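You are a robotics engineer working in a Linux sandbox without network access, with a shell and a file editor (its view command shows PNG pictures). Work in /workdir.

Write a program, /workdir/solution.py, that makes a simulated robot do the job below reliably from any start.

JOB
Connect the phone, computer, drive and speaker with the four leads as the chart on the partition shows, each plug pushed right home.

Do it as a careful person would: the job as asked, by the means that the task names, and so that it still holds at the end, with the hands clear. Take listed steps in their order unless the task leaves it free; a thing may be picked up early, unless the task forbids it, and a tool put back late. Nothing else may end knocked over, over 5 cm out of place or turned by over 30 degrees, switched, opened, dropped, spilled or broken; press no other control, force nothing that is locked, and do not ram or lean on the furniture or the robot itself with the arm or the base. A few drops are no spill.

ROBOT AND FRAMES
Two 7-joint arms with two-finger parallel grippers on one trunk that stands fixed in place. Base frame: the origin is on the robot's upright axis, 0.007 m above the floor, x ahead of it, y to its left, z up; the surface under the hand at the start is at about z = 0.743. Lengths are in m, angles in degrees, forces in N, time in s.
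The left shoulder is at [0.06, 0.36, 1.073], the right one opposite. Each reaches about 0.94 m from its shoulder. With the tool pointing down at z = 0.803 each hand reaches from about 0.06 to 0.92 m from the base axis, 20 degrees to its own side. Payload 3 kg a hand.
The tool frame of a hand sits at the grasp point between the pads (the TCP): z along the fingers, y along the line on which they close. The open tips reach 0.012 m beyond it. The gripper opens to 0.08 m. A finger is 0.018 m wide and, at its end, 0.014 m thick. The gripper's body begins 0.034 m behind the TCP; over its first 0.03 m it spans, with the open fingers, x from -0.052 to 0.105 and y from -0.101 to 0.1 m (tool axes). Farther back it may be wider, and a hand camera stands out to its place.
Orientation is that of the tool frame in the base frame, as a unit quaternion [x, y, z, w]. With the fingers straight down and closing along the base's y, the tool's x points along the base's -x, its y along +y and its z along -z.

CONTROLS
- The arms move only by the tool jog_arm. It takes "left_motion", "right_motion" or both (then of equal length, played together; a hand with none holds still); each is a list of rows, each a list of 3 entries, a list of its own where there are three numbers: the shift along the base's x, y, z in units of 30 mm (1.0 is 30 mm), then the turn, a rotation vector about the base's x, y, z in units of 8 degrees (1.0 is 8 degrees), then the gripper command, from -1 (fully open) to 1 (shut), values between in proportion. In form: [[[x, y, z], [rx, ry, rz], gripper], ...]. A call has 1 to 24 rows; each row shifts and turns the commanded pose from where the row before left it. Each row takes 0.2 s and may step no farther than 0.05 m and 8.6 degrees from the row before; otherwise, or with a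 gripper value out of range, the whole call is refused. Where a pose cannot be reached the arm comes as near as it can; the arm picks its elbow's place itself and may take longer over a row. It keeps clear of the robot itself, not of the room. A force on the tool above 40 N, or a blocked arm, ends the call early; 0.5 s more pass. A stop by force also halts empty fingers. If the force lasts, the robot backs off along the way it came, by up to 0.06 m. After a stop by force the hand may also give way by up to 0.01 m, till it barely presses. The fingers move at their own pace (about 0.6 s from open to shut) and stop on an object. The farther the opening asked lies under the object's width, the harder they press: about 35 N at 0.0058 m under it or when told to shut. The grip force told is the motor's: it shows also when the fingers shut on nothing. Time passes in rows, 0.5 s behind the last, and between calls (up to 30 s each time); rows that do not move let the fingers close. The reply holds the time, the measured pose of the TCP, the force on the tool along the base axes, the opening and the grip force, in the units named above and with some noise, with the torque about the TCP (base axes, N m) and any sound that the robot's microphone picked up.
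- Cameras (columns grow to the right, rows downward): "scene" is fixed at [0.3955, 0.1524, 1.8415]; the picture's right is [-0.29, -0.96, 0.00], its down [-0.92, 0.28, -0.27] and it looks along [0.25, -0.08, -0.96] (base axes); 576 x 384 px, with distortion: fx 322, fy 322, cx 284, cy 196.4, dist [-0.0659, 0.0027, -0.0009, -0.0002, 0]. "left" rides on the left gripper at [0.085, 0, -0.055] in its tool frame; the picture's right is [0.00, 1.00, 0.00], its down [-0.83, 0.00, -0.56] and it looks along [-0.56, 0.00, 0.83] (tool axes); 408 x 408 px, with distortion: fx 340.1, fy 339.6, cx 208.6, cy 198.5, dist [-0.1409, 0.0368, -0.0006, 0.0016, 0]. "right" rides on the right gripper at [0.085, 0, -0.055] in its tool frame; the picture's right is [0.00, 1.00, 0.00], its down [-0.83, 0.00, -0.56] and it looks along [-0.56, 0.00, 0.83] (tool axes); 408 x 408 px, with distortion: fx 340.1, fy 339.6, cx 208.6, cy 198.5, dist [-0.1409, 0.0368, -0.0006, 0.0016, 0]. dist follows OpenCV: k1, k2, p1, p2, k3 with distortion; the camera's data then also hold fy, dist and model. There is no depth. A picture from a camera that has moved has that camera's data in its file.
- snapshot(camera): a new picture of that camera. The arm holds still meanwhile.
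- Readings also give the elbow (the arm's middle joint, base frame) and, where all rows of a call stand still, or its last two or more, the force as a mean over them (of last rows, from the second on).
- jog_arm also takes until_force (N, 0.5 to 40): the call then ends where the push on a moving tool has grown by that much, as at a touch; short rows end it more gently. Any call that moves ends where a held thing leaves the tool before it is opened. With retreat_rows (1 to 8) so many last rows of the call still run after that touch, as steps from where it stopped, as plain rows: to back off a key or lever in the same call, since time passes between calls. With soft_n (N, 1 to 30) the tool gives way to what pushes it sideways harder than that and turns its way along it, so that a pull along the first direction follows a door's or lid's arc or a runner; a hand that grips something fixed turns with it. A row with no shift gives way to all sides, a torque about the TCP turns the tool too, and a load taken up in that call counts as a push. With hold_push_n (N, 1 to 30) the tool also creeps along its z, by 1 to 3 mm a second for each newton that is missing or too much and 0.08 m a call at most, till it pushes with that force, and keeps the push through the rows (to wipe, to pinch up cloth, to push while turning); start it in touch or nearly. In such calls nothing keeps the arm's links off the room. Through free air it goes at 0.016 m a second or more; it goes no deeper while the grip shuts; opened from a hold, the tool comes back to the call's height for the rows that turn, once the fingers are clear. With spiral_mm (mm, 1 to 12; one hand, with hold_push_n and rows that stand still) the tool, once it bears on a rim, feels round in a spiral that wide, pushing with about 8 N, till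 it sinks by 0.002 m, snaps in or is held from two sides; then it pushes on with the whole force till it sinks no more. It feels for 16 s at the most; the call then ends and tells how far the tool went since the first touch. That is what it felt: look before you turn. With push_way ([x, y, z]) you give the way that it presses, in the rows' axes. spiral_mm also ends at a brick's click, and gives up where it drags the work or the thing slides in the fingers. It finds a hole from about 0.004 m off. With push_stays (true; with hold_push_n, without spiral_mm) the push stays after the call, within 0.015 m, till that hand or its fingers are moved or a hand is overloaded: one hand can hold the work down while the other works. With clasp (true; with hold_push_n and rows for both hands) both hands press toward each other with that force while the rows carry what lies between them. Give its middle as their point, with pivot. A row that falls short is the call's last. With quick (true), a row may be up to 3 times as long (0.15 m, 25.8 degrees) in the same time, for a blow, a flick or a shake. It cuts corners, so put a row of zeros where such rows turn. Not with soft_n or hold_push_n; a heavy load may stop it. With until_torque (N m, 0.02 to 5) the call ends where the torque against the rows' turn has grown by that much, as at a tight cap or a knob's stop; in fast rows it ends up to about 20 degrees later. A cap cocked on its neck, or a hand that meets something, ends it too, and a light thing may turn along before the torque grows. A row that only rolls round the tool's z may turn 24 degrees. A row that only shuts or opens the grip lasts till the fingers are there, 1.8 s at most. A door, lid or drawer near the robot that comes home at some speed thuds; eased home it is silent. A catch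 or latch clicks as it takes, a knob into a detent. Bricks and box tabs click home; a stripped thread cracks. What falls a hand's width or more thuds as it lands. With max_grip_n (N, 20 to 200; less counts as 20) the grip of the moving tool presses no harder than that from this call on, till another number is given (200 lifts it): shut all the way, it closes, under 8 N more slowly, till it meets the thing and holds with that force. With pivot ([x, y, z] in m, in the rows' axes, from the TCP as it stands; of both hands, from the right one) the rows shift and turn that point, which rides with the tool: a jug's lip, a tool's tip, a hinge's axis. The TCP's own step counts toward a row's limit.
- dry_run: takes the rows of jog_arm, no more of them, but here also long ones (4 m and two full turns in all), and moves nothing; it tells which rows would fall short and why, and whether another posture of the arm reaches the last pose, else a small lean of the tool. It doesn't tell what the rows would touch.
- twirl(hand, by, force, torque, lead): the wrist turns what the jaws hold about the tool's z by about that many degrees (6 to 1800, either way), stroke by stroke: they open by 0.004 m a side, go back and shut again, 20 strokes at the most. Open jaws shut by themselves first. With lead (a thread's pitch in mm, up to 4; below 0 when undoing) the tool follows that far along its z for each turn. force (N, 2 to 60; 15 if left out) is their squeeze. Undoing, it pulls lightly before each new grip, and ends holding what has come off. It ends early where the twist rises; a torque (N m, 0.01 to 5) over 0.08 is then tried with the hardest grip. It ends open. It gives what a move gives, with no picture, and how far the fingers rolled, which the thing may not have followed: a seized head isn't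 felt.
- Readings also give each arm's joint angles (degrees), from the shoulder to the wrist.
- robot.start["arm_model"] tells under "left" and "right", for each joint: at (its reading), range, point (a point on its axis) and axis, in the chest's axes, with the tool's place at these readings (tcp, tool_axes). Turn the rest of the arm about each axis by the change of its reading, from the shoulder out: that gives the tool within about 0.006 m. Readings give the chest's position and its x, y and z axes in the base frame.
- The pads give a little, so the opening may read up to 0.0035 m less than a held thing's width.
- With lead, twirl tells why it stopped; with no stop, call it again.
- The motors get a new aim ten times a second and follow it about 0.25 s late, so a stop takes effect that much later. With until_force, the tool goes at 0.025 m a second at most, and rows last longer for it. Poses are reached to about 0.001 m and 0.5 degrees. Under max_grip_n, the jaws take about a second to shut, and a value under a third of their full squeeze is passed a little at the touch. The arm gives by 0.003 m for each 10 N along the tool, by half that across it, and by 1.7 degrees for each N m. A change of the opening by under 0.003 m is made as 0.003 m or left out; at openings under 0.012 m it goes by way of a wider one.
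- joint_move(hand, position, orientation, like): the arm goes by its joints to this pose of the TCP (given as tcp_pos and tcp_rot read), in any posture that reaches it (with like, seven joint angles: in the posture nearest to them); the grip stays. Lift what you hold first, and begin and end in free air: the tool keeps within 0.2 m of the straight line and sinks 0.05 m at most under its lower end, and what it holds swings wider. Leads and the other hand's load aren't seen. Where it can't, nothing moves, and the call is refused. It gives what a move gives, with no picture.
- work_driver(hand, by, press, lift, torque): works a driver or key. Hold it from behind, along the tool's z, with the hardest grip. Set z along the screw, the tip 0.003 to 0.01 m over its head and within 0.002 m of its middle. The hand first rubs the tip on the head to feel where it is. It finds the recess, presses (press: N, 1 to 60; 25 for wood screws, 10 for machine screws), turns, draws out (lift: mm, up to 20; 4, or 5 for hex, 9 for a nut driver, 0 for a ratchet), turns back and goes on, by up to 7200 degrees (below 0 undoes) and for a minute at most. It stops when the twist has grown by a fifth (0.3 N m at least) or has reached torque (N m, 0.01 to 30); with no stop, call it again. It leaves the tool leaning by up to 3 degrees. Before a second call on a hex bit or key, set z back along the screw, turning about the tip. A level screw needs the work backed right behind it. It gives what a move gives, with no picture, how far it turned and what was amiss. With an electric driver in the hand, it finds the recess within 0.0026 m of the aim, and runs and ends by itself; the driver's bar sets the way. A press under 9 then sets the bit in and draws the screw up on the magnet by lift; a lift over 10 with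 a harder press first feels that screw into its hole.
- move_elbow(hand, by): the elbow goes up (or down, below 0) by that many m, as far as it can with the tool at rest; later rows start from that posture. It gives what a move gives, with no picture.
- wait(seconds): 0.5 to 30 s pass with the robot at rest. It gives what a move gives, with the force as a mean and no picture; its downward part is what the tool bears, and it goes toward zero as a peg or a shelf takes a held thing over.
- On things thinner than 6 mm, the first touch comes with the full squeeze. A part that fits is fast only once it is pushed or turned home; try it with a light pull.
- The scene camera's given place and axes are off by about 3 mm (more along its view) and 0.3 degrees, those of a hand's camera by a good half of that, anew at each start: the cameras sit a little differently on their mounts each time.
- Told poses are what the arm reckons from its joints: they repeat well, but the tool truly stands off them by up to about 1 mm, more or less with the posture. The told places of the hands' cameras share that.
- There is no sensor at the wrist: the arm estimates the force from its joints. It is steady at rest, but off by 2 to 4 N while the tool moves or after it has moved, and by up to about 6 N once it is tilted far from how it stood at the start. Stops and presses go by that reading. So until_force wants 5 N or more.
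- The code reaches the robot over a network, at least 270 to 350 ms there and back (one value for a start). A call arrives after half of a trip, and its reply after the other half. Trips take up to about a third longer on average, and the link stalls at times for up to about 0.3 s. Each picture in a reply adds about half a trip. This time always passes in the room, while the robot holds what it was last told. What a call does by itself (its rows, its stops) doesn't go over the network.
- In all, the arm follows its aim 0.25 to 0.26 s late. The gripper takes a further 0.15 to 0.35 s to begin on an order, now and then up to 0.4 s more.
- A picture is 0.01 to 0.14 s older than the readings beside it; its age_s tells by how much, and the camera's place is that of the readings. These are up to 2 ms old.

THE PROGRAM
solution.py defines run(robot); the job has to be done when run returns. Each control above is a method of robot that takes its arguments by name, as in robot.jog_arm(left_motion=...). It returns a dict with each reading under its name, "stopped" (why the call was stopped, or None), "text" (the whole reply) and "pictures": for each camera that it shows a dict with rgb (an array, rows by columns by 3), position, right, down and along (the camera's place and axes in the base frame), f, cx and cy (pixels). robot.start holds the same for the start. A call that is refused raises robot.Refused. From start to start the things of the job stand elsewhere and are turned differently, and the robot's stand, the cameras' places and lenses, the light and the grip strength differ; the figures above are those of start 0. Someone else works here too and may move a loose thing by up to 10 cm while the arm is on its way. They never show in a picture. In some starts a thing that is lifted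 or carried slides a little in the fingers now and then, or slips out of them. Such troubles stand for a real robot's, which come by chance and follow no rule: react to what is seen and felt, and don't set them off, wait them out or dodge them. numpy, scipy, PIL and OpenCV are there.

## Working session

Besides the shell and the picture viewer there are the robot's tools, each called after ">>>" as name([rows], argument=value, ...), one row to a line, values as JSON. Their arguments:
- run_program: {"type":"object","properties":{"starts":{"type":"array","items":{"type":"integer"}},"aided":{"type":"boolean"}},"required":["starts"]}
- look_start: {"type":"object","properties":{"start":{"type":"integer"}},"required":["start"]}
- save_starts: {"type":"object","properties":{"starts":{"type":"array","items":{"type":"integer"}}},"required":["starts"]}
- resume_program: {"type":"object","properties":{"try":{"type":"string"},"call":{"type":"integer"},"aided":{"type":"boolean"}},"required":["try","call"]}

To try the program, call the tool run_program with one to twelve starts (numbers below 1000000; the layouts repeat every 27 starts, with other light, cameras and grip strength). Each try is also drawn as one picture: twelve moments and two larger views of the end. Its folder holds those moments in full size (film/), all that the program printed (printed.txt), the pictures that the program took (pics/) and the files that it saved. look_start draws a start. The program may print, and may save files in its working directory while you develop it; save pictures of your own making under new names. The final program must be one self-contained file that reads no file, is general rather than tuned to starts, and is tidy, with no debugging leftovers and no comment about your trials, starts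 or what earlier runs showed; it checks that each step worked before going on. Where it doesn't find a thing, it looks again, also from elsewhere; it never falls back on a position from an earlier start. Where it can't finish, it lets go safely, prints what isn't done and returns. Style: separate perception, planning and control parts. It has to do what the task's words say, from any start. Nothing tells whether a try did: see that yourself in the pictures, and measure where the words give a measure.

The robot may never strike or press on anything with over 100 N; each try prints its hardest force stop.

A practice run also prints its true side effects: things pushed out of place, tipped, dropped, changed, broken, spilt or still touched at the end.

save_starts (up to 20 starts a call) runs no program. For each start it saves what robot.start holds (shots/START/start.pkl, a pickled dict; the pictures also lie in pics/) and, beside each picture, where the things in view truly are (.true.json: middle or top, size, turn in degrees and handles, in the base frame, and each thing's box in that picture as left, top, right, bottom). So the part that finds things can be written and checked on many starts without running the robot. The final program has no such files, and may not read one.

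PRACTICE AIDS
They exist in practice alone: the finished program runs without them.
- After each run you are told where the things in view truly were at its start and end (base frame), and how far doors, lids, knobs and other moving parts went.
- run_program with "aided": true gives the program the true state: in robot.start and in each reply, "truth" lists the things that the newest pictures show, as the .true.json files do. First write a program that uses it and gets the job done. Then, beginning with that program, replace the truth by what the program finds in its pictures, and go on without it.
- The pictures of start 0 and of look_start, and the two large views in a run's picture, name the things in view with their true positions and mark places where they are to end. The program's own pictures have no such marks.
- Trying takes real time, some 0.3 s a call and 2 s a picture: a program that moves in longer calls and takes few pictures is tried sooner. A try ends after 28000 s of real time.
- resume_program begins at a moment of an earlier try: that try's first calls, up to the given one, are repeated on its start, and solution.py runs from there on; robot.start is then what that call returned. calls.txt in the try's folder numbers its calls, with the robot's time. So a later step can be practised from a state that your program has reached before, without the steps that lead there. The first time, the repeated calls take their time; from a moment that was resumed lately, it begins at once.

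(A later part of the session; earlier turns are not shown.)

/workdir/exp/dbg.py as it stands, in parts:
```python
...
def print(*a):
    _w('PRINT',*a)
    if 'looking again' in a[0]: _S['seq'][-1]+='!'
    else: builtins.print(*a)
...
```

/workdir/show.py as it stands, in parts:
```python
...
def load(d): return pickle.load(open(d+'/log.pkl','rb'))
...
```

View /workdir/tmp/end_044.png

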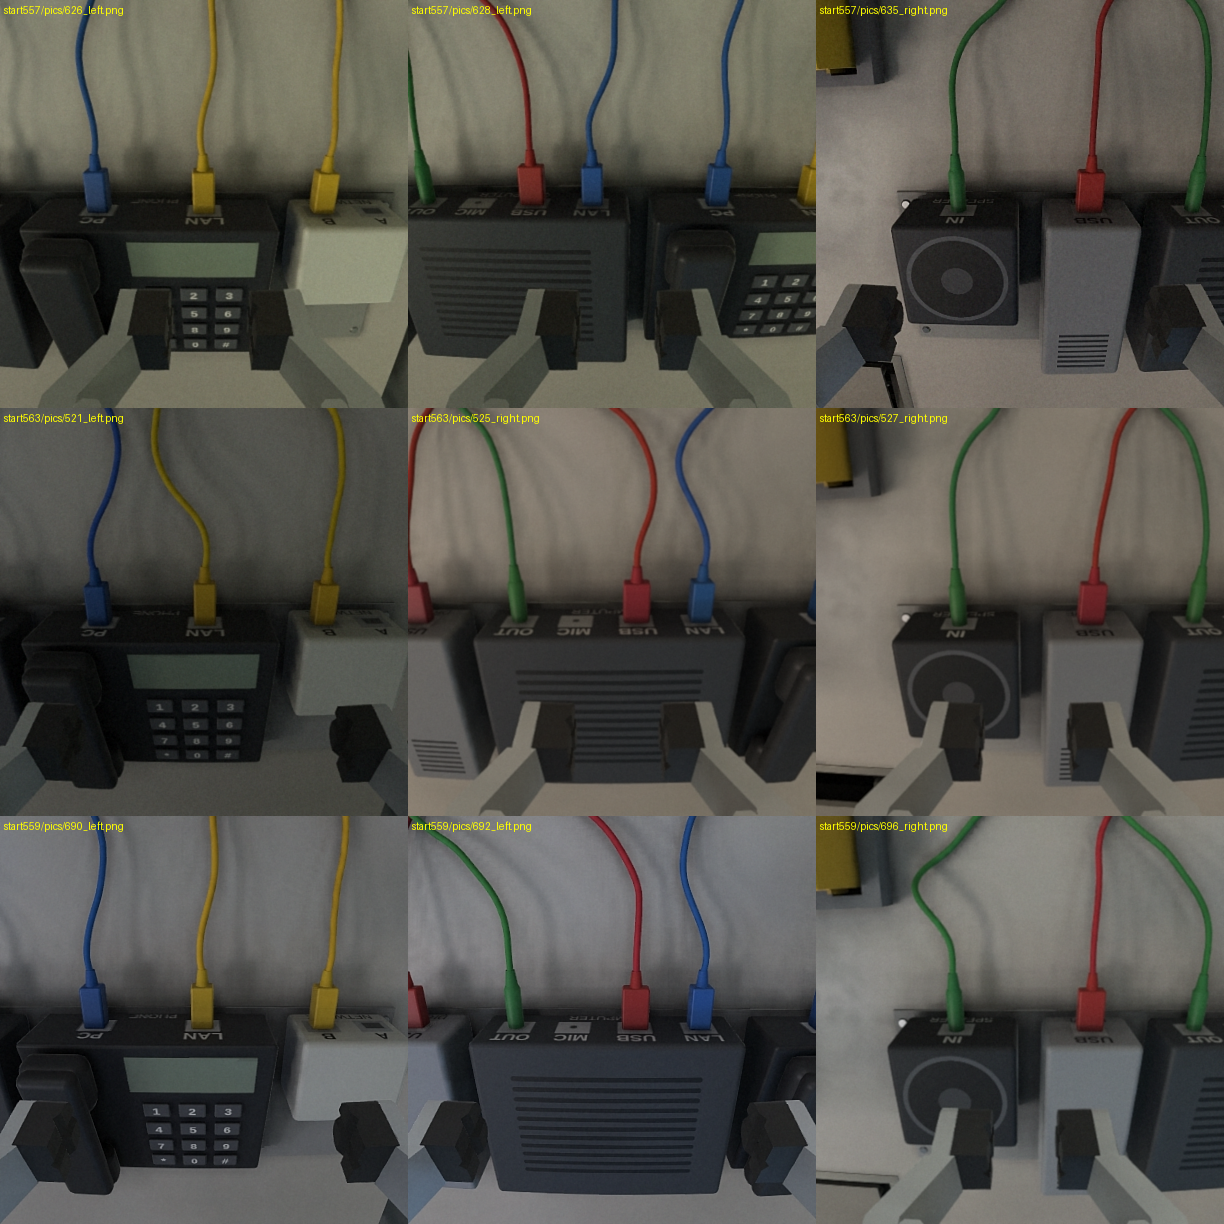

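>>> run_program(starts=[565,566,567,568,569,570,571,572,573,574,575,576], aided=false)

```text
start 565: the program ran to its end; ended at 668 s after 288 calls; force stops 0; side effects: none; picture: runs/045_start565/film.png
truly, at the start (base frame, m): yellow lead middle [0.476, 0.226, 0.751]; yellow plug middle [0.516, 0.414, 0.754], turned -12.0 degrees; green lead middle [0.52, 0.118, 0.75]; green plug middle [0.533, 0.295, 0.753], turned -27.0 degrees; green plug middle [0.599, -0.052, 0.753], turned -147.0 degrees; blue lead middle [0.593, 0.322, 0.751]; blue plug middle [0.579, 0.51, 0.754], turned 7.0 degrees; blue plug middle [0.646, 0.139, 0.754], turned -158.0 degrees; red lead middle [0.662, 0.101, 0.75]; red plug middle [0.664, 0.284, 0.753], turned 3.0 degrees; red plug middle [0.699, -0.061, 0.753], turned -150.0 degrees; ink cartridge middle [0.621, -0.154, 0.779], turned -86.0 degrees; ink cartridge middle [0.621, -0.188, 0.779], turned 94.0 degrees; ink cartridge middle [0.626, -0.222, 0.779], turned -86.0 degrees; ink cartridge middle [0.626, -0.256, 0.779], turned 94.0 degrees; cartridge holder middle [0.623, -0.205, 0.756], turned -86.0 degrees
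truly, at the end (base frame, m): yellow lead middle [0.58, 0.39, 0.762]; yellow plug middle [0.681, 0.436, 0.775], turned -86.0 degrees; yellow plug middle [0.687, 0.358, 0.775], turned -86.0 degrees; green lead middle [0.613, 0.002, 0.762]; green plug middle [0.707, 0.083, 0.775], turned -86.0 degrees; green plug middle [0.717, -0.076, 0.775], turned -86.0 degrees; blue lead middle [0.595, 0.245, 0.762]; blue plug middle [0.691, 0.288, 0.775], turned -86.0 degrees; blue plug middle [0.698, 0.202, 0.775], turned -86.0 degrees; red lead middle [0.612, 0.067, 0.764]; red plug middle [0.698, 0.16, 0.775], turned -86.0 degrees; red plug middle [0.708, 0.011, 0.775], turned -86.0 degrees; ink cartridge middle [0.621, -0.154, 0.779], turned -86.0 degrees; ink cartridge middle [0.621, -0.188, 0.779], turned 94.0 degrees; ink cartridge middle [0.626, -0.222, 0.779], turned -86.0 degrees; ink cartridge middle [0.626, -0.256, 0.779], turned 94.0 degrees
truly, parts that move: printer cover turns from 0 (shut) to 125 (open) degrees: 116.6 at the start, 116.6 to 116.6 on the way, 116.6 at the end

start 566: the program ran to its end; ended at 689 s after 312 calls; force stops 0; side effects: none; picture: runs/045_start566/film.png
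truly, at the start (base frame, m): yellow lead middle [0.454, 0.066, 0.75]; yellow plug middle [0.452, 0.259, 0.753], turned 2.0 degrees; yellow plug middle [0.448, -0.125, 0.753], turned 174.0 degrees; green lead middle [0.479, 0.127, 0.751]; green plug middle [0.524, 0.3, 0.752], turned -36.0 degrees; green plug middle [0.526, -0.054, 0.752], turned -155.0 degrees; blue lead middle [0.56, 0.163, 0.75]; blue plug middle [0.629, 0.323, 0.753], turned -49.0 degrees; blue plug middle [0.621, 0.004, 0.753], turned -130.0 degrees; red lead middle [0.66, -0.048, 0.749]; red plug middle [0.637, 0.142, 0.752], turned 7.0 degrees; red plug middle [0.683, -0.236, 0.752], turned -173.0 degrees; ink cartridge middle [0.598, -0.231, 0.779], turned -87.0 degrees; ink cartridge middle [0.598, -0.267, 0.779], turned 93.0 degrees; ink cartridge middle [0.603, -0.302, 0.779], turned -87.0 degrees; ink cartridge middle [0.602, -0.338, 0.779], turned 93.0 degrees
truly, at the end (base frame, m): yellow lead middle [0.564, 0.312, 0.76]; yellow plug middle [0.666, 0.355, 0.774], turned -87.0 degrees; yellow plug middle [0.671, 0.278, 0.774], turned -87.0 degrees; green lead middle [0.592, -0.078, 0.762]; green plug middle [0.686, 0.002, 0.774], turned -87.0 degrees; green plug middle [0.696, -0.157, 0.774], turned -87.0 degrees; blue lead middle [0.576, 0.158, 0.761]; blue plug middle [0.675, 0.208, 0.774], turned -88.0 degrees; blue plug middle [0.679, 0.122, 0.774], turned -87.0 degrees; red lead middle [0.588, -0.006, 0.76]; red plug middle [0.68, 0.08, 0.773], turned -87.0 degrees; red plug middle [0.688, -0.07, 0.773], turned -87.0 degrees; ink cartridge middle [0.598, -0.231, 0.779], turned -87.0 degrees; ink cartridge middle [0.598, -0.267, 0.779], turned 93.0 degrees; ink cartridge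 middle [0.603, -0.302, 0.779], turned -87.0 degrees; ink cartridge middle [0.602, -0.338, 0.779], turned 93.0 degrees

start 567: the program ran to its end; ended at 3765 s after 1721 calls; force stops 0; side effects: none; picture: runs/045_start567/film.png
truly, at the start (base frame, m): yellow lead middle [0.59, 0.187, 0.748]; yellow plug middle [0.522, 0.367, 0.749], turned 19.0 degrees; yellow plug middle [0.648, 0.004, 0.749], turned -167.0 degrees; green lead middle [0.513, 0.021, 0.746]; green plug middle [0.524, 0.213, 0.748], turned -6.0 degrees; green plug middle [0.465, -0.163, 0.748], turned 159.0 degrees; blue lead middle [0.606, 0.128, 0.748]; blue plug middle [0.64, 0.31, 0.749], turned 19.0 degrees; blue plug middle [0.572, -0.059, 0.749], turned 178.0 degrees; red lead middle [0.614, 0.031, 0.746]; red plug middle [0.622, 0.221, 0.748], turned -1.0 degrees; red plug middle [0.608, -0.159, 0.748], turned -179.0 degrees; ink cartridge middle [0.587, -0.222, 0.774], turned -87.0 degrees; ink cartridge middle [0.586, -0.256, 0.774], turned 93.0 degrees; ink cartridge middle [0.59, -0.29, 0.774], turned -87.0 degrees; cartridge holder middle [0.588, -0.273, 0.752], turned -87.0 degrees
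truly, at the end (base frame, m): yellow lead middle [0.557, 0.318, 0.757]; yellow plug middle [0.659, 0.366, 0.77], turned -87.0 degrees; yellow plug middle [0.662, 0.288, 0.77], turned -87.0 degrees; green lead middle [0.61, -0.046, 0.779]; green plug middle [0.676, 0.013, 0.77], turned 93.0 degrees; green plug middle [0.684, -0.146, 0.77], turned 93.0 degrees; blue lead middle [0.586, 0.2, 0.759]; blue plug middle [0.671, 0.133, 0.77], turned -88.0 degrees; blue plug middle [0.666, 0.218, 0.769], turned -87.0 degrees; red lead middle [0.587, -0.003, 0.753]; red plug middle [0.671, 0.09, 0.77], turned -87.0 degrees; red plug middle [0.677, -0.058, 0.769], turned -90.0 degrees; ink cartridge middle [0.587, -0.222, 0.774], turned -87.0 degrees; ink cartridge middle [0.586, -0.256, 0.774], turned 93.0 degrees; ink cartridge middle [0.59, -0.29, 0.774], turned -87.0 degrees; cartridge holder middle [0.588, -0.273, 0.752], turned -87.0 degrees
red lead: the plug didn't go home; looking again
green lead: the plug didn't go home; looking again
green lead: the hand met something or lost its hold; looking again
green lead: the plug didn't go home; looking again
green lead: the hand met something or lost its hold; looking again
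green lead: the hand met something or lost its hold; looking again
green lead: the plug didn't go home; looking again
green lead: the hand met something or lost its hold; looking again
green lead: the hand met something or lost its hold; looking again
green lead: the hand met something or lost its hold; looking again
green lead: the hand met something or lost its hold; looking again
green lead: the fingers didn't get a proper hold; looking again
green lead: the hand met something or lost its hold; looking again
green lead: the hand met something or lost its hold; looking again
green lead: the fingers didn't get a proper hold; looking again
red lead: the hand met something or lost its hold; looking again
red lead: the plug didn't go home; looking again
red lead: the hand met something or lost its hold; looking again
green lead: the cable is no longer there; looking again
red lead: the plug didn't go home; looking again
red lead: the hand met something or lost its hold; looking again
red lead: the plug didn't go home; looking again
green lead: there is no room for the hand; looking again
green lead: the hand met something or lost its hold; looking again
red lead: the hand met something or lost its hold; looking again
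green lead: the cable is no longer there; looking again
green lead: the cable is no longer there; looking again
green lead: the cable is no longer there; looking again
green lead: the hand met something or lost its hold; looking again
green lead: the cable is no longer there; looking again
green lead: the cable is no longer there; looking again
green lead: the hand met something or lost its hold; looking again
red lead: the hand met something or lost its hold; looking again
green lead: the fingers didn't get a proper hold; looking again
green lead: the fingers didn't get a proper hold; looking again
green lead: the hand met something or lost its hold; looking again
green lead: the cable is no longer there; looking again
Not done: the red lead isn't home in drive USB
Not done: the green lead isn't home in speaker IN

start 568: the program ran to its end; ended at 875 s after 376 calls; force stops 0; side effects: none; picture: runs/045_start568/film.png
truly, at the start (base frame, m): yellow lead middle [0.517, 0.052, 0.746]; yellow plug middle [0.464, 0.218, 0.748], turned 0.0 degrees; yellow plug middle [0.484, -0.121, 0.748], turned 146.0 degrees; green lead middle [0.525, 0.091, 0.744]; green plug middle [0.529, 0.277, 0.747], turned 9.0 degrees; green plug middle [0.437, -0.068, 0.747], turned 136.0 degrees; blue lead middle [0.665, 0.183, 0.745]; blue plug middle [0.656, 0.375, 0.748], turned 1.0 degrees; blue plug middle [0.673, -0.009, 0.748], turned 178.0 degrees; red lead middle [0.625, 0.019, 0.744]; red plug middle [0.621, 0.192, 0.747], turned 37.0 degrees; red plug middle [0.546, -0.15, 0.747], turned 152.0 degrees; ink cartridge middle [0.56, -0.246, 0.773], turned -93.0 degrees; ink cartridge middle [0.555, -0.28, 0.773], turned 87.0 degrees; ink cartridge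 middle [0.556, -0.315, 0.773], turned -93.0 degrees; cartridge holder middle [0.556, -0.297, 0.75], turned -93.0 degrees
truly, at the end (base frame, m): yellow lead middle [0.592, 0.282, 0.755]; yellow plug middle [0.695, 0.331, 0.769], turned -94.0 degrees; yellow plug middle [0.691, 0.253, 0.769], turned -94.0 degrees; green lead middle [0.572, -0.092, 0.757]; green plug middle [0.674, -0.023, 0.769], turned -93.0 degrees; green plug middle [0.665, -0.182, 0.769], turned -93.0 degrees; blue lead middle [0.586, 0.146, 0.756]; blue plug middle [0.686, 0.183, 0.769], turned -94.0 degrees; blue plug middle [0.681, 0.097, 0.768], turned -93.0 degrees; red lead middle [0.576, -0.016, 0.755]; red plug middle [0.676, 0.055, 0.769], turned -93.0 degrees; red plug middle [0.668, -0.094, 0.769], turned -94.0 degrees; ink cartridge middle [0.56, -0.246, 0.773], turned -93.0 degrees; ink cartridge middle [0.555, -0.28, 0.773], turned 87.0 degrees; ink cartridge middle [0.556, -0.315, 0.773], turned -93.0 degrees; cartridge holder middle [0.556, -0.297, 0.75], turned -93.0 degrees
truly, parts that move: printer cover turns from 0 (shut) to 125 (open) degrees: 120 at the start, 120 to 120 on the way, 120 at the end
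blue lead: the fingers didn't get a proper hold; looking again

start 569: the program ran to its end; ended at 1132 s after 484 calls; force stops 0; side effects: none; picture: runs/045_start569/film.png
truly, at the start (base frame, m): yellow lead middle [0.548, -0.012, 0.746]; yellow plug middle [0.548, 0.17, 0.749], turned 15.0 degrees; yellow plug middle [0.476, -0.172, 0.749], turned 167.0 degrees; green lead middle [0.589, -0.011, 0.746]; green plug middle [0.639, 0.171, 0.748], turned -26.0 degrees; green plug middle [0.529, -0.186, 0.748], turned 146.0 degrees; blue lead middle [0.662, 0.102, 0.746]; blue plug middle [0.691, 0.292, 0.749], turned -10.0 degrees; blue plug middle [0.636, -0.089, 0.749], turned 173.0 degrees; red lead middle [0.706, 0.045, 0.746]; red plug middle [0.71, 0.229, 0.748], turned 2.0 degrees; red plug middle [0.648, -0.133, 0.748], turned 153.0 degrees; ink cartridge middle [0.613, -0.268, 0.778], turned -95.0 degrees; ink cartridge middle [0.606, -0.306, 0.778], turned 85.0 degrees; ink cartridge middle [0.606, -0.345, 0.778], turned -95.0 degrees; cartridge holder middle [0.606, -0.325, 0.753], turned -95.0 degrees
truly, at the end (base frame, m): yellow lead middle [0.706, 0.196, 0.768]; yellow plug middle [0.762, 0.298, 0.77], turned -93.0 degrees; yellow plug middle [0.756, 0.22, 0.77], turned -93.0 degrees; green lead middle [0.628, -0.12, 0.756]; green plug middle [0.733, -0.054, 0.77], turned -95.0 degrees; green plug middle [0.718, -0.213, 0.77], turned -95.0 degrees; blue lead middle [0.646, 0.114, 0.755]; blue plug middle [0.75, 0.151, 0.77], turned -95.0 degrees; blue plug middle [0.742, 0.065, 0.77], turned -94.0 degrees; red lead middle [0.696, 0.014, 0.771]; red plug middle [0.737, 0.025, 0.77], turned -99.0 degrees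; red plug middle [0.724, -0.125, 0.77], turned -97.0 degrees; ink cartridge middle [0.613, -0.268, 0.778], turned -95.0 degrees; ink cartridge middle [0.606, -0.306, 0.778], turned 85.0 degrees; ink cartridge middle [0.606, -0.345, 0.778], turned -95.0 degrees; cartridge holder middle [0.606, -0.325, 0.753], turned -95.0 degrees
truly, parts that move: printer cover turns from 0 (shut) to 125 (open) degrees: 120 at the start, 120 to 120 on the way, 120 at the end
red lead: the hand met something or lost its hold; looking again
yellow lead: the fingers didn't get a proper hold; looking again

start 570: the program ran to its end; ended at 1062 s after 461 calls; force stops 0; side effects: none; picture: runs/045_start570/film.png
truly, at the start (base frame, m): yellow lead middle [0.505, 0.007, 0.749]; yellow plug middle [0.454, 0.19, 0.752], turned 14.0 degrees; yellow plug middle [0.501, -0.179, 0.752], turned 161.0 degrees; green lead middle [0.663, 0.112, 0.75]; green plug middle [0.702, 0.298, 0.751], turned -7.0 degrees; green plug middle [0.599, -0.065, 0.752], turned 176.0 degrees; blue lead middle [0.668, 0.119, 0.75]; blue plug middle [0.672, 0.311, 0.752], turned 2.0 degrees; blue plug middle [0.659, -0.074, 0.752], turned 176.0 degrees; red lead middle [0.726, 0.001, 0.748]; red plug middle [0.745, 0.19, 0.751], turned -6.0 degrees; red plug middle [0.706, -0.189, 0.751], turned 174.0 degrees; ink cartridge middle [0.652, -0.252, 0.776], turned -93.0 degrees; ink cartridge middle [0.647, -0.285, 0.776], turned 87.0 degrees; ink cartridge middle [0.648, -0.319, 0.776], turned -93.0 degrees; cartridge holder middle [0.648, -0.302, 0.754], turned -93.0 degrees
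truly, at the end (base frame, m): yellow lead middle [0.675, 0.291, 0.759]; yellow plug middle [0.781, 0.328, 0.773], turned -93.0 degrees; yellow plug middle [0.778, 0.249, 0.773], turned -93.0 degrees; green lead middle [0.661, -0.106, 0.761]; green plug middle [0.763, -0.026, 0.773], turned -96.0 degrees; green plug middle [0.756, -0.185, 0.773], turned -92.0 degrees; blue lead middle [0.67, 0.141, 0.76]; blue plug middle [0.773, 0.18, 0.773], turned -94.0 degrees; blue plug middle [0.77, 0.094, 0.772], turned -93.0 degrees; red lead middle [0.665, -0.024, 0.76]; red plug middle [0.764, 0.052, 0.773], turned -93.0 degrees; red plug middle [0.758, -0.098, 0.773], turned -93.0 degrees; ink cartridge middle [0.652, -0.252, 0.776], turned -93.0 degrees; ink cartridge middle [0.647, -0.285, 0.776], turned 87.0 degrees; ink cartridge middle [0.648, -0.319, 0.776], turned -93.0 degrees; cartridge holder middle [0.648, -0.302, 0.754], turned -93.0 degrees
green lead: the fingers didn't get a proper hold; looking again

start 571: the program ran to its end; ended at 847 s after 364 calls; force stops 0; side effects: none; picture: runs/045_start571/film.png
truly, at the start (base frame, m): yellow lead middle [0.488, 0.039, 0.753]; yellow plug middle [0.557, 0.208, 0.756], turned -34.0 degrees; yellow plug middle [0.531, -0.127, 0.756], turned -135.0 degrees; green lead middle [0.583, 0.12, 0.752]; green plug middle [0.653, 0.278, 0.755], turned -45.0 degrees; green plug middle [0.61, -0.059, 0.755], turned -164.0 degrees; blue lead middle [0.724, 0.085, 0.754]; blue plug middle [0.786, 0.265, 0.756], turned -17.0 degrees; blue plug middle [0.714, -0.092, 0.756], turned -163.0 degrees; red lead middle [0.688, 0.001, 0.752]; red plug middle [0.711, 0.19, 0.755], turned -9.0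 degrees; red plug middle [0.648, -0.185, 0.755], turned 158.0 degrees; ink cartridge middle [0.625, -0.273, 0.783], turned -97.0 degrees; ink cartridge middle [0.618, -0.309, 0.783], turned 83.0 degrees; ink cartridge middle [0.616, -0.346, 0.783], turned -97.0 degrees; cartridge holder middle [0.617, -0.327, 0.759], turned -97.0 degrees
truly, at the end (base frame, m): yellow lead middle [0.686, 0.265, 0.764]; yellow plug middle [0.794, 0.291, 0.777], turned -97.0 degrees; yellow plug middle [0.785, 0.213, 0.777], turned -97.0 degrees; green lead middle [0.646, -0.123, 0.765]; green plug middle [0.753, -0.061, 0.777], turned -96.0 degrees; green plug middle [0.734, -0.219, 0.777], turned -97.0 degrees; blue lead middle [0.673, 0.11, 0.764]; blue plug middle [0.776, 0.144, 0.777], turned -98.0 degrees; blue plug middle [0.766, 0.058, 0.777], turned -97.0 degrees; red lead middle [0.653, -0.051, 0.763]; red plug middle [0.758, 0.017, 0.777], turned -98.0 degrees; red plug middle [0.742, -0.132, 0.776], turned -97.0 degrees; ink cartridge middle [0.625, -0.273, 0.783], turned -97.0 degrees; ink cartridge middle [0.618, -0.309, 0.783], turned 83.0 degrees; ink cartridge middle [0.616, -0.346, 0.783], turned -97.0 degrees; cartridge holder middle [0.617, -0.327, 0.759], turned -97.0 degrees

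start 572: the program ran to its end; ended at 847 s after 386 calls; force stops 0; side effects: none; picture: runs/045_start572/film.png
truly, at the start (base frame, m): yellow lead middle [0.404, -0.003, 0.748]; yellow plug middle [0.49, 0.139, 0.751], turned -63.0 degrees; yellow plug middle [0.446, -0.175, 0.751], turned -152.0 degrees; green lead middle [0.617, 0.116, 0.748]; green plug middle [0.628, 0.307, 0.75], turned 3.0 degrees; green plug middle [0.558, -0.062, 0.75], turned 148.0 degrees; blue lead middle [0.523, 0.092, 0.748]; blue plug middle [0.599, 0.267, 0.751], turned -26.0 degrees; blue plug middle [0.511, -0.092, 0.751], turned -166.0 degrees; red lead middle [0.64, -0.007, 0.748]; red plug middle [0.672, 0.178, 0.75], turned -13.0 degrees; red plug middle [0.642, -0.19, 0.75], turned 179.0 degrees; ink cartridge middle [0.567, -0.286, 0.78], turned -93.0 degrees; ink cartridge middle [0.561, -0.324, 0.78], turned 87.0 degrees; ink cartridge middle [0.562, -0.363, 0.78], turned -93.0 degrees; ink cartridge middle [0.557, -0.401, 0.78], turned 87.0 degrees
truly, at the end (base frame, m): yellow lead middle [0.594, 0.253, 0.759]; yellow plug middle [0.7, 0.285, 0.772], turned -94.0 degrees; yellow plug middle [0.695, 0.207, 0.772], turned -93.0 degrees; green lead middle [0.579, -0.133, 0.76]; green plug middle [0.68, -0.069, 0.772], turned -93.0 degrees; green plug middle [0.671, -0.227, 0.772], turned -93.0 degrees; blue lead middle [0.587, 0.101, 0.759]; blue plug middle [0.691, 0.137, 0.772], turned -93.0 degrees; blue plug middle [0.687, 0.051, 0.772], turned -93.0 degrees; red lead middle [0.583, -0.074, 0.758]; red plug middle [0.682, 0.009, 0.772], turned -93.0 degrees; red plug middle [0.673, -0.141, 0.772], turned -91.0 degrees; ink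 cartridge middle [0.567, -0.286, 0.78], turned -93.0 degrees; ink cartridge middle [0.561, -0.324, 0.78], turned 87.0 degrees; ink cartridge middle [0.562, -0.363, 0.78], turned -93.0 degrees; ink cartridge middle [0.557, -0.401, 0.78], turned 87.0 degrees
truly, parts that move: printer cover turns from 0 (shut) to 125 (open) degrees: 120 at the start, 120 to 120 on the way, 120 at the end

start 573: the program ran to its end; ended at 813 s after 371 calls; force stops 0; side effects: none; picture: runs/045_start573/film.png
truly, at the start (base frame, m): yellow lead middle [0.57, 0.157, 0.745]; yellow plug middle [0.641, 0.334, 0.748], turned -27.0 degrees; yellow plug middle [0.507, -0.025, 0.748], turned 168.0 degrees; green lead middle [0.585, 0.04, 0.746]; green plug middle [0.511, 0.216, 0.747], turned 16.0 degrees; green plug middle [0.643, -0.138, 0.747], turned 179.0 degrees; blue lead middle [0.724, 0.093, 0.745]; blue plug middle [0.746, 0.278, 0.748], turned -24.0 degrees; blue plug middle [0.737, -0.098, 0.748], turned -178.0 degrees; red lead middle [0.697, -0.007, 0.745]; red plug middle [0.727, 0.181, 0.747], turned -10.0 degrees; red plug middle [0.667, -0.195, 0.747], turned 171.0 degrees; ink cartridge middle [0.624, -0.275, 0.775], turned -94.0 degrees; ink cartridge middle [0.618, -0.31, 0.775], turned 86.0 degrees; ink cartridge middle [0.618, -0.347, 0.775], turned -94.0 degrees; cartridge holder middle [0.618, -0.328, 0.751], turned -94.0 degrees
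truly, at the end (base frame, m): yellow lead middle [0.66, 0.263, 0.755]; yellow plug middle [0.767, 0.297, 0.769], turned -95.0 degrees; yellow plug middle [0.761, 0.219, 0.769], turned -94.0 degrees; green lead middle [0.636, -0.13, 0.758]; green plug middle [0.741, -0.056, 0.769], turned 86.0 degrees; green plug middle [0.729, -0.214, 0.769], turned 86.0 degrees; blue lead middle [0.652, 0.109, 0.756]; blue plug middle [0.755, 0.15, 0.769], turned -94.0 degrees; blue plug middle [0.75, 0.063, 0.769], turned -93.0 degrees; red lead middle [0.643, -0.05, 0.756]; red plug middle [0.745, 0.022, 0.769], turned -95.0 degrees; red plug middle [0.734, -0.128, 0.769], turned -94.0 degrees; ink cartridge middle [0.624, -0.275, 0.775], turned -94.0 degrees; ink cartridge middle [0.618, -0.31, 0.775], turned 86.0 degrees; ink cartridge middle [0.618, -0.347, 0.775], turned -94.0 degrees; cartridge holder middle [0.618, -0.328, 0.751], turned -94.0 degrees

start 574: the program ran to its end; ended at 953 s after 424 calls; force stops 0; side effects: none; picture: runs/045_start574/film.png
truly, at the start (base frame, m): yellow lead middle [0.523, 0.036, 0.746]; yellow plug middle [0.572, 0.217, 0.749], turned -37.0 degrees; yellow plug middle [0.48, -0.15, 0.749], turned 159.0 degrees; green lead middle [0.556, -0.054, 0.745]; green plug middle [0.588, 0.134, 0.748], turned -4.0 degrees; green plug middle [0.529, -0.232, 0.748], turned -166.0 degrees; blue lead middle [0.659, 0.054, 0.746]; blue plug middle [0.632, 0.237, 0.749], turned 33.0 degrees; blue plug middle [0.635, -0.134, 0.749], turned 169.0 degrees; red lead middle [0.721, 0.055, 0.745]; red plug middle [0.717, 0.241, 0.748], turned 0.0 degrees; red plug middle [0.677, -0.126, 0.748], turned 153.0 degrees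; ink cartridge middle [0.616, -0.313, 0.774], turned -96.0 degrees; ink cartridge middle [0.609, -0.346, 0.774], turned 84.0 degrees; ink cartridge middle [0.609, -0.38, 0.774], turned -96.0 degrees; cartridge holder middle [0.609, -0.363, 0.751], turned -96.0 degrees
truly, at the end (base frame, m): yellow lead middle [0.666, 0.227, 0.757]; yellow plug middle [0.773, 0.259, 0.77], turned -96.0 degrees; yellow plug middle [0.766, 0.181, 0.77], turned -95.0 degrees; green lead middle [0.636, -0.157, 0.758]; green plug middle [0.738, -0.093, 0.77], turned -95.0 degrees; green plug middle [0.724, -0.252, 0.77], turned -95.0 degrees; blue lead middle [0.658, 0.091, 0.755]; blue plug middle [0.759, 0.112, 0.77], turned -96.0 degrees; blue plug middle [0.749, 0.027, 0.77], turned -98.0 degrees; red lead middle [0.64, -0.083, 0.756]; red plug middle [0.743, -0.015, 0.77], turned -97.0 degrees; red plug middle [0.729, -0.165, 0.77], turned -96.0 degrees; ink cartridge middle [0.616, -0.313, 0.774], turned -96.0 degrees; ink cartridge middle [0.609, -0.346, 0.774], turned 84.0 degrees; ink cartridge middle [0.609, -0.38, 0.774], turned -96.0 degrees; cartridge holder middle [0.609, -0.363, 0.751], turned -96.0 degrees

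start 575: the program ran to its end; ended at 911 s after 421 calls; force stops 0; side effects: none; picture: runs/045_start575/film.png
truly, at the start (base frame, m): yellow lead middle [0.649, 0.097, 0.749]; yellow plug middle [0.675, 0.285, 0.753], turned -16.0 degrees; yellow plug middle [0.632, -0.094, 0.755], turned -178.0 degrees; green lead middle [0.465, -0.038, 0.749]; green plug middle [0.515, 0.143, 0.752], turned -24.0 degrees; green plug middle [0.503, -0.215, 0.752], turned -141.0 degrees; blue lead middle [0.529, 0.163, 0.749]; blue plug middle [0.543, 0.351, 0.753], turned 8.0 degrees; blue plug middle [0.544, -0.006, 0.753], turned -129.0 degrees; red lead middle [0.614, -0.003, 0.75]; red plug middle [0.597, 0.185, 0.751], turned 5.0 degrees; red plug middle [0.651, -0.182, 0.753], turned -171.0 degrees; ink cartridge middle [0.547, -0.284, 0.778], turned -94.0 degrees; ink cartridge middle [0.541, -0.319, 0.778], turned 86.0 degrees; ink cartridge middle [0.542, -0.354, 0.778], turned -94.0 degrees; ink cartridge middle [0.537, -0.389, 0.778], turned 86.0 degrees
truly, at the end (base frame, m): yellow lead middle [0.581, 0.253, 0.758]; yellow plug middle [0.682, 0.212, 0.774], turned -94.0 degrees; green lead middle [0.56, -0.131, 0.76]; green plug middle [0.663, -0.063, 0.773], turned -94.0 degrees; green plug middle [0.652, -0.222, 0.773], turned -94.0 degrees; blue lead middle [0.573, 0.117, 0.76]; blue plug middle [0.677, 0.142, 0.773], turned -94.0 degrees; blue plug middle [0.671, 0.057, 0.773], turned -94.0 degrees; red lead middle [0.57, -0.076, 0.761]; red plug middle [0.666, 0.015, 0.774], turned -94.0 degrees; red plug middle [0.656, -0.135, 0.773], turned -92.0 degrees; ink cartridge middle [0.547, -0.284, 0.778], turned -94.0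 degrees; ink cartridge middle [0.541, -0.319, 0.778], turned 86.0 degrees; ink cartridge middle [0.542, -0.354, 0.778], turned -94.0 degrees; ink cartridge middle [0.537, -0.389, 0.778], turned 86.0 degrees; cartridge holder middle [0.542, -0.337, 0.755], turned -94.0 degrees
truly, parts that move: printer cover turns from 0 (shut) to 125 (open) degrees: 106 at the start, 106 to 106 on the way, 106 at the end
yellow lead: the fingers didn't get down; looking again
yellow lead: the fingers didn't get a proper hold; looking again

start 576: the program ran to its end; ended at 976 s after 437 calls; force stops 0; side effects: none; picture: runs/045_start576/film.png
truly, at the start (base frame, m): yellow lead middle [0.669, 0.155, 0.753]; yellow plug middle [0.697, 0.338, 0.757], turned -24.0 degrees; yellow plug middle [0.571, 0.028, 0.757], turned 102.0 degrees; green lead middle [0.721, -0.072, 0.754]; green plug middle [0.73, 0.119, 0.756], turned -10.0 degrees; green plug middle [0.683, -0.244, 0.756], turned 121.0 degrees; blue lead middle [0.712, 0.165, 0.756]; blue plug middle [0.753, 0.35, 0.757], turned -6.0 degrees; blue plug middle [0.646, -0.013, 0.757], turned 166.0 degrees; red lead middle [0.721, 0.037, 0.755]; red plug middle [0.699, 0.224, 0.756], turned -1.0 degrees; red plug middle [0.744, -0.144, 0.755], turned 171.0 degrees; ink cartridge middle [0.633, -0.278, 0.785], turned -94.0 degrees; ink cartridge middle [0.627, -0.315, 0.785], turned 86.0 degrees; ink cartridge middle [0.628, -0.353, 0.785], turned -94.0 degrees; cartridge holder middle [0.628, -0.334, 0.76], turned -94.0 degrees
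truly, at the end (base frame, m): yellow lead middle [0.672, 0.256, 0.764]; yellow plug middle [0.779, 0.291, 0.777], turned -95.0 degrees; yellow plug middle [0.773, 0.213, 0.778], turned -94.0 degrees; green lead middle [0.647, -0.134, 0.765]; green plug middle [0.751, -0.062, 0.778], turned -94.0 degrees; green plug middle [0.739, -0.22, 0.777], turned -95.0 degrees; blue lead middle [0.661, 0.105, 0.766]; blue plug middle [0.766, 0.143, 0.778], turned -94.0 degrees; blue plug middle [0.761, 0.057, 0.777], turned -94.0 degrees; red lead middle [0.657, -0.066, 0.764]; red plug middle [0.755, 0.016, 0.777], turned -94.0 degrees; red plug middle [0.744, -0.134, 0.778], turned -94.0 degrees; ink cartridge middle [0.633, -0.278, 0.785], turned -94.0 degrees; ink cartridge middle [0.627, -0.315, 0.785], turned 86.0 degrees; ink cartridge middle [0.628, -0.353, 0.785], turned -94.0 degrees; cartridge holder middle [0.628, -0.334, 0.76], turned -94.0 degrees
blue lead: the plug didn't go in; looking again
```

View /workdir/runs/045_start567/film.png

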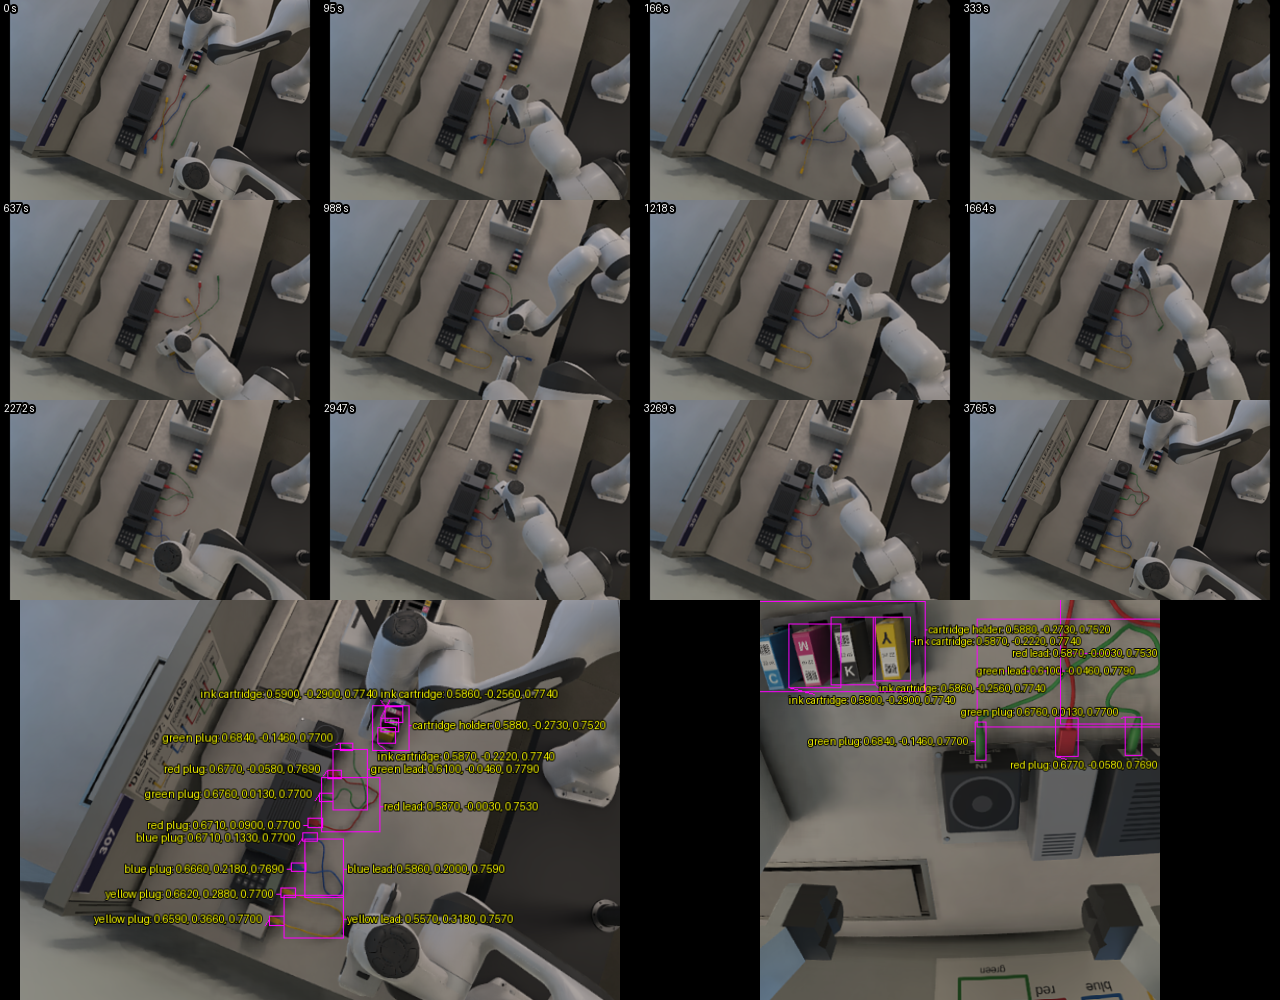

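```bash
cd /workdir; ls runs/045_start567/pics/*.png | wc -l; cat exp/dbg.py; cat mkres.py; cat callno.py; cat show.py; cat pick.py; cat exp/b2.py
```

```text
340


import pickle,time,builtins
np.set_printoptions(suppress=True,precision=1,linewidth=250)
_S={'log':[],'f':None,'seq':[]}
def mm(p): return np.asarray(p)*([1000]*3+[1]*3)[:len(p)]
def _w(*a):
    if _S['f'] is None: _S['f']=open('log.txt','w')
    builtins.print(*a,file=_S['f'],flush=True)
def print(*a):
    _w('PRINT',*a)
    if 'looking again' in a[0]: _S['seq'][-1]+='!'
    else: builtins.print(*a)
def _plug(p): return p and (p.colour,p.pose,p.socket and p.socket.name)
def _leads(L): return {c:([_plug(p) for p in l.plugs],l.line,set(l.under)) for c,l in L.items()}
def _truth(p):
    F=_S['job'].arms.frame; T=[t for t in _S.get('truth') or [] if t['name']==p.colour+' plug']
    if not T: return ''
    t=min(T,key=lambda t:norm(F.from_base(t['centre'])-p.pose[:3]))
    e=(p.points([{'red':-.0005,'green':.002}.get(p.colour,.0015),0,0])-F.from_base(t['centre']))@axes_of((p.pose[3],0,0))
    return f"ERR {e*1000} {wrap(p.pose[3]-t['yaw']-90+F.yaw):.1f} tilt {t['tilt']}"
def note(tag,**k):
    if tag=='job':
        _S['job']=k['job']; A=k['job'].arms
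        def look(side):
            r=A.robot.snapshot(camera=side); _S['truth']=r.get('truth'); _S['n']=_S.get('n',0)+1
            v=A.view(side,r['pictures'][side]); v.n=_S['n']; v.truth=r.get('truth'); return v
        A.look=look; call=A.call; _S['elbow']=0
        def call2(*a,**k):
            r=call(*a,**k); _S['elbow']=max(_S['elbow'],A.frame.from_base(A.reply['left_elbow'])[1] if A.frame.yaw else 0)
            t=A.reply['stopped']; key=t and re.sub(r'left|right|[^a-z ]','',t)[:60]
            if t and ('until_force' not in k or key not in _S.setdefault('keys',set())): _S.setdefault('keys',set()).add(key); _w('  STOP',k.get('until_force'),t[:200])
            return r
        A.call=call2; return
    J=_S['job']; A=J.arms; rec={'tag':tag,'frame':(A.frame.origin,A.frame.yaw),'step':len(J.history),'t':A.reply['time_s']}; s=k.get('side')
    if 'views' in k: rec['views']=[({a:b for a,b in v.picture.items() if a!='rgb'},v.n,v.mount,v.opening,v.truth) for v in k['views']]
    if 'plug' in k: rec['plug']=_plug(k['plug'])
    if s: rec['hand']=A.pose(s)
    rec.update({a:b for a,b in k.items() if isinstance(b,(int,float,str,np.ndarray))})
    pics=[v.n for v in k.get('views',[])]
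    if tag=='press': _S['seq'].append('P')
    if tag=='survey':
        rec['leads']=_leads(k['leads'])
        if len(k['leads'])<4: _w('  survey',pics,'only',list(k['leads']))
        _S['pics']=pics
    elif tag=='plan':
        P,st=k['planner'],k['step']; rec['leads']=_leads(P.leads); rec['ink']=J.cartridges; rec['shoulders']=P.shoulders
        if st:
            rec['plan']=(st.colour,st.link,(st.grasp.side,st.grasp.pose,st.grasp.opening,st.grasp.risk),st.target,st.socket and st.socket.name,st.cost,st.outcome)
            _w(f"#{len(J.history)} t={A.reply['time_s']:.0f} {_S['pics']} {st.grasp.side} {st.colour}{st.link} -> {st.socket.name if st.socket else mm(st.target).round()} grasp {mm(st.grasp.pose).round()} risk {st.grasp.risk:.2f} cost {st.cost:.2f}")
            _S['seq'].append(st.colour[0].upper() if st.socket else st.colour[0]+('' if st.plug else '~'))
    elif tag=='located': _w('  located',pics,mm(k['plug'].pose),_truth(k['plug']))
    elif tag=='hold': _w('  hold',pics,mm(k['hold'])[[0,2,5]],'seen',mm(k['seen'])[[0,1,2,4,5]],'%.2f'%k['overlap'],'w',A.opening(s),_truth(k['plug']))
    elif tag in('push','eased'): _w('  '+tag,'%.1f'%(k.get('short',0)*1e3),A.force(s),*A.sounds,A.reply['stopped'] or '')
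    elif tag=='down': _w('  down',mm(A.pose(s)-k['pose'])[:3],bool(A.reply['stopped']),'J',np.round(A.reply[s+'_joint angles']),'elbow %.2f'%A.frame.from_base(A.reply[s+'_elbow'])[1])
    elif tag=='setback': _w('  at',mm(A.pose(s)),A.force(s),A.opening(s),A.reply['stopped'],A.reply[s+'_joint angles'])
    else: _w('  '+tag,pics or '',{a:(np.round(np.asarray(b)*1000,1).tolist() if not isinstance(b,str) else b) for a,b in k.items() if a not in('side','views','plug')},*([A.force(s),A.sounds or '',bool(A.reply['stopped'])] if s else []))
    _S['log'].append(rec)
_run=run
def run(robot):
    t=time.time()
    try: _run(robot)
    finally:
        pickle.dump(_S['log'],open('log.pkl','wb')); builtins.print(' '.join(_S['seq']),'real %.0f cpu %.0f elbow %.2f'%(time.time()-t,time.process_time(),_S['elbow']))
"""usage: mkres.py RUN body.py : solution.py = sources + logging + a run() that rebuilds the job's state from that run"""
import sys,pickle,numpy as np,subprocess
d='runs/'+sys.argv[1]; L=pickle.load(open(d+'/log.pkl','rb')); r=[r for r in L if r['tag']=='survey'][0]; V=r['views']
S=pickle.load(open('shots/0/start.pkl','rb')); ink=[x for x in L if x['tag']=='plan'][0]['ink']
subprocess.run('./build.sh'); s=open('solution.py').read()
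s+=f'''
def _run(robot):
    J=Job.__new__(Job); A=J.arms=Arms.__new__(Arms); A.robot=robot; A.reply=robot.start; A.sounds=set(); A.frame=Frame({tuple(map(float,r['frame'][0]))},{float(r['frame'][1])})
    A.grips={{s:1. if A.reply[s+'_grip_force']>10 else float(np.clip(1-2*A.opening(s)/.08,-1,1)) for s in SIDES}}; A.mounts={{'left':np.array({V[0][2].tolist()}),'right':np.array({V[1][2].tolist()})}}
    M={S['arm_model']}; A.linkages={{s:Linkage(M[s],robot.start['chest position']) for s in SIDES}}
    N={{s.name:s for s in SOCKETS}}; J.wiring={{'red':[N['computer USB'],N['drive USB']],'yellow':[N['network B'],N['phone LAN']],'green':[N['computer OUT'],N['speaker IN']],'blue':[N['phone PC'],N['computer LAN']]}}
    J.home=set(); J.history=[]; J.cartridges=np.array({ink.tolist()}); note('job',job=J); _S['seq'].append('>'); side=min(SIDES,key=lambda s:A.pose(s)[2])
'''+''.join('    '+l for l in open(sys.argv[2]))
open('solution.py','w').write(s)
import sys
from show import *
d='runs/'+sys.argv[1]; C=[(int(l.split()[0]),float(l.split()[1])) for l in open(d+'/calls.txt')]
for r in load(d):
    if r['step']==int(sys.argv[2]) and r['tag'] in sys.argv[3:]: print(r['tag'],min(C,key=lambda c:abs(c[1]-r['t']))[0],end='; '); F=r['frame']
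print(np.round(F[0],4).tolist(),round(F[1],2))
import pickle,sys,glob
from draw import *
from dev import save,mont
SN={s.name:s for s in SOCKETS};K={'red':USB,'yellow':LAN,'blue':LAN,'green':JACK}
def plug(p): return Plug(p[0],K[p[0]],p[1],SN.get(p[2]))
def leads(L): return {c:Lead([plug(p) for p in l[0]],l[1],l[2]) for c,l in L.items()}
def step(p): return Step(p[0],p[1],None,Grasp(*p[2]),p[3],SN.get(p[4]),p[5],p[6])
def load(d): return pickle.load(open(d+'/log.pkl','rb'))
def files(d): return sorted(glob.glob(d+'/pics/*.png'),key=lambda f:int(f.split('/')[-1].split('_')[0]))[2:]
def pic(d,n): return cv2.imread(files(d)[n])[:,:,::-1].copy()
def views(d,r): return [View({**p,'rgb':pic(d,n)},Frame(*r['frame']),m,o) for p,n,m,o,_ in r['views']]
if __name__=='__main__':
    d='runs/'+sys.argv[1]
    if len(sys.argv)>2:
        ims=[pic(d,int(n)) for n in sys.argv[2:]]
        for i,n in zip(ims,sys.argv[2:]): cv2.putText(i,n,(5,20),0,.6,(255,255,255),2)
        save('tmp/m.png',mont(ims,min(4,len(ims))))
    else: save('tmp/p.png',mont([draw(leads(r['leads']),step(r['plan']) if 'plan' in r else None,str(r['step'])) for r in load(d) if r['tag']=='plan'],5))
import sys,glob
from dev import *
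ims=[]
for a in sys.argv[1:]:
    r,ns=a.split(':'); d=sorted(glob.glob(f'runs/*{r}'))[0 if '_' in r else -1]
    P=[p for p in sorted(glob.glob(d+'/pics/*.png'),key=lambda f:int(f.split('/')[-1].split('_')[0])) if not p.split('/')[-1].startswith('000')]
    for n in ns.split(','): im=cv2.resize(loadp(P[int(n)-1])['rgb'],(280,280),interpolation=cv2.INTER_AREA); cv2.putText(im,f'{r[-3:]}:{n}',(3,15),0,.5,(255,255,255),1); ims.append(im)
save('tmp/m.png',mont(ims,4))
J.home={p.socket for l in J.survey(0).values() for p in l.plugs if p.socket}
try: J.connect_all()
except Setback as e: print('Stopped',e)
print(len(J.open_ends()).__str__()+' open')
J.retire()
```

```bash
cd /workdir && ls runs/045_start567/pics | head -8; cat runs/045_start567/pics/003_left.json | head -c 900; echo; python3 - <<'E'
import glob,json,numpy as np
P=sorted(glob.glob('runs/045_start567/pics/*.png'),key=lambda f:int(f.split('/')[-1].split('_')[0]))
out=[]
for i,f in enumerate(P):
    j=json.load(open(f[:-4]+'.json')); p=j.get('position')
    out.append(f"{i-2}{f.split('_')[-1][0]}{int(round((p[2]-.743)*100))}")
print(' '.join(out))
E
```

```text
000_left.json
000_left.png
000_right.json
000_right.png
000_scene.json
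000_scene.png
003_left.json
003_left.png
{"position": [0.5177, 0.2963, 0.9467], "right": [-0.0468, 0.9989, 0.0007], "down": [0.741, 0.0343, 0.6707], "along": [0.67, 0.0319, -0.7417], "f": 340.1, "cx": 208.6, "cy": 198.5, "fy": 339.6, "dist": [-0.1409, 0.0368, -0.0006, 0.0016, 0], "model": "radial", "age_s": 0.027}
-2s112 -1l34 0r33 1l20 2r20 3r32 4l45 5r45 6l12 7l22 8l45 9r45 10l12 11l22 12l45 13r45 14l20 15l11 16l8 17l20 18l45 19r45 20l12 21l22 22l45 23r45 24l45 25r45 26l12 27l22 28l45 29r45 30l20 31l45 32r45 33l20 34l10 35l8 36l20 37l45 38r45 39r12 40r22 41l45 42r45 43r20 44r12 45r22 46l45 47r45 48r20 49r12 50r22 51l45 52r45 53l45 54r45 55l20 56l11 57l7 58l20 59l44 60r45 61l45 62r45 63l20 64l10 65l7 66l20 67l45 68r45 69l20 70l11 71l8 72l20 73l45 74r45 75l20 76l10 77l8 78l20 79l45 80r45 81l45 82r45 83r20 84r11 85r8 86r20 87l45 88r45 89r20 90r12 91r22 92l45 93r45 94l20 95l44 96r45 97l12 98l22 99l45 100r45 101l20 102l12 103l22 104l45 105r45 106l20 107l12 108l22 109l45 110r45 111l20 112l12 113l22 114l45 115r45 116r20 117r11 118r8 119r20 120l45 121r45 122r20 123r12 124r22 125l45 126r45 127r20 128r12 129r22 130l45 131r45 132l20 133l12 134l22 135l45 136r45 137l20 138l11 139l8 140l20 141l45 142r45 143r20 144r12 145r22 146l45 147r45 148l20 149l45 150r45 151r20 152r11 153r8 154r20 155l45 156r45 157r12 158r22 159l45 160r45 161r12 162r22 163l45 164r45 165l20 166l45 167r45 168r20 169r10 170r8 171r20 172l45 173r45 174l12 175l22 176l45 177r45 178r12 179r22 180l45 181r45 182r20 183r11 184r8 185r20 186l45 187r45 188l12 189l22 190l45 191r45 192l20 193l14 194l24 195l45 196r45 197l12 198l22 199l45 200r45 201r12 202r22 203l45 204r45 205r20 206r10 207r19 208l45 209r45 210r14 211r23 212l45 213r45 214l12 215l22 216l45 217r45 218l20 219l45 220r45 221l20 222l10 223l20 224l45 225r45 226r12 227r22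 228l45 229r45 230l12 231l19 232l21 233l21 234l22 235l45 236r45 237l12 238l22 239l44 240r45 241l20 242l10 243l8 244l20 245l45 246r45 247l45 248r45 249l20 250l11 251l8 252l18 253l22 254l45 255r45 256l12 257l22 258l45 259r45 260l20 261l45 262r45 263l10 264l20 265l45 266r45 267l12 268l22 269l45 270r45 271l20 272l11 273l8 274l20 275l45 276r45 277r20 278r10 279r19 280l45 281r45 282l12 283l22 284l45 285r45 286l14 287l23 288l44 289r45 290l14 291l23 292l44 293r45 294l10 295l20 296l45 297r45 298r20 299r10 300r19 301l45 302r45 303l10 304l20 305l45 306r45 307l14 308l23 309l45 310r45 311r20 312r10 313r19 314l45 315r45 316l12 317l22 318l45 319r45 320r14 321r23 322l45 323r45 324r12 325r22 326l45 327r45 328l12 329l22 330l45 331r45 332l12 333l22 334l45 335r45 336l12 337l22
```

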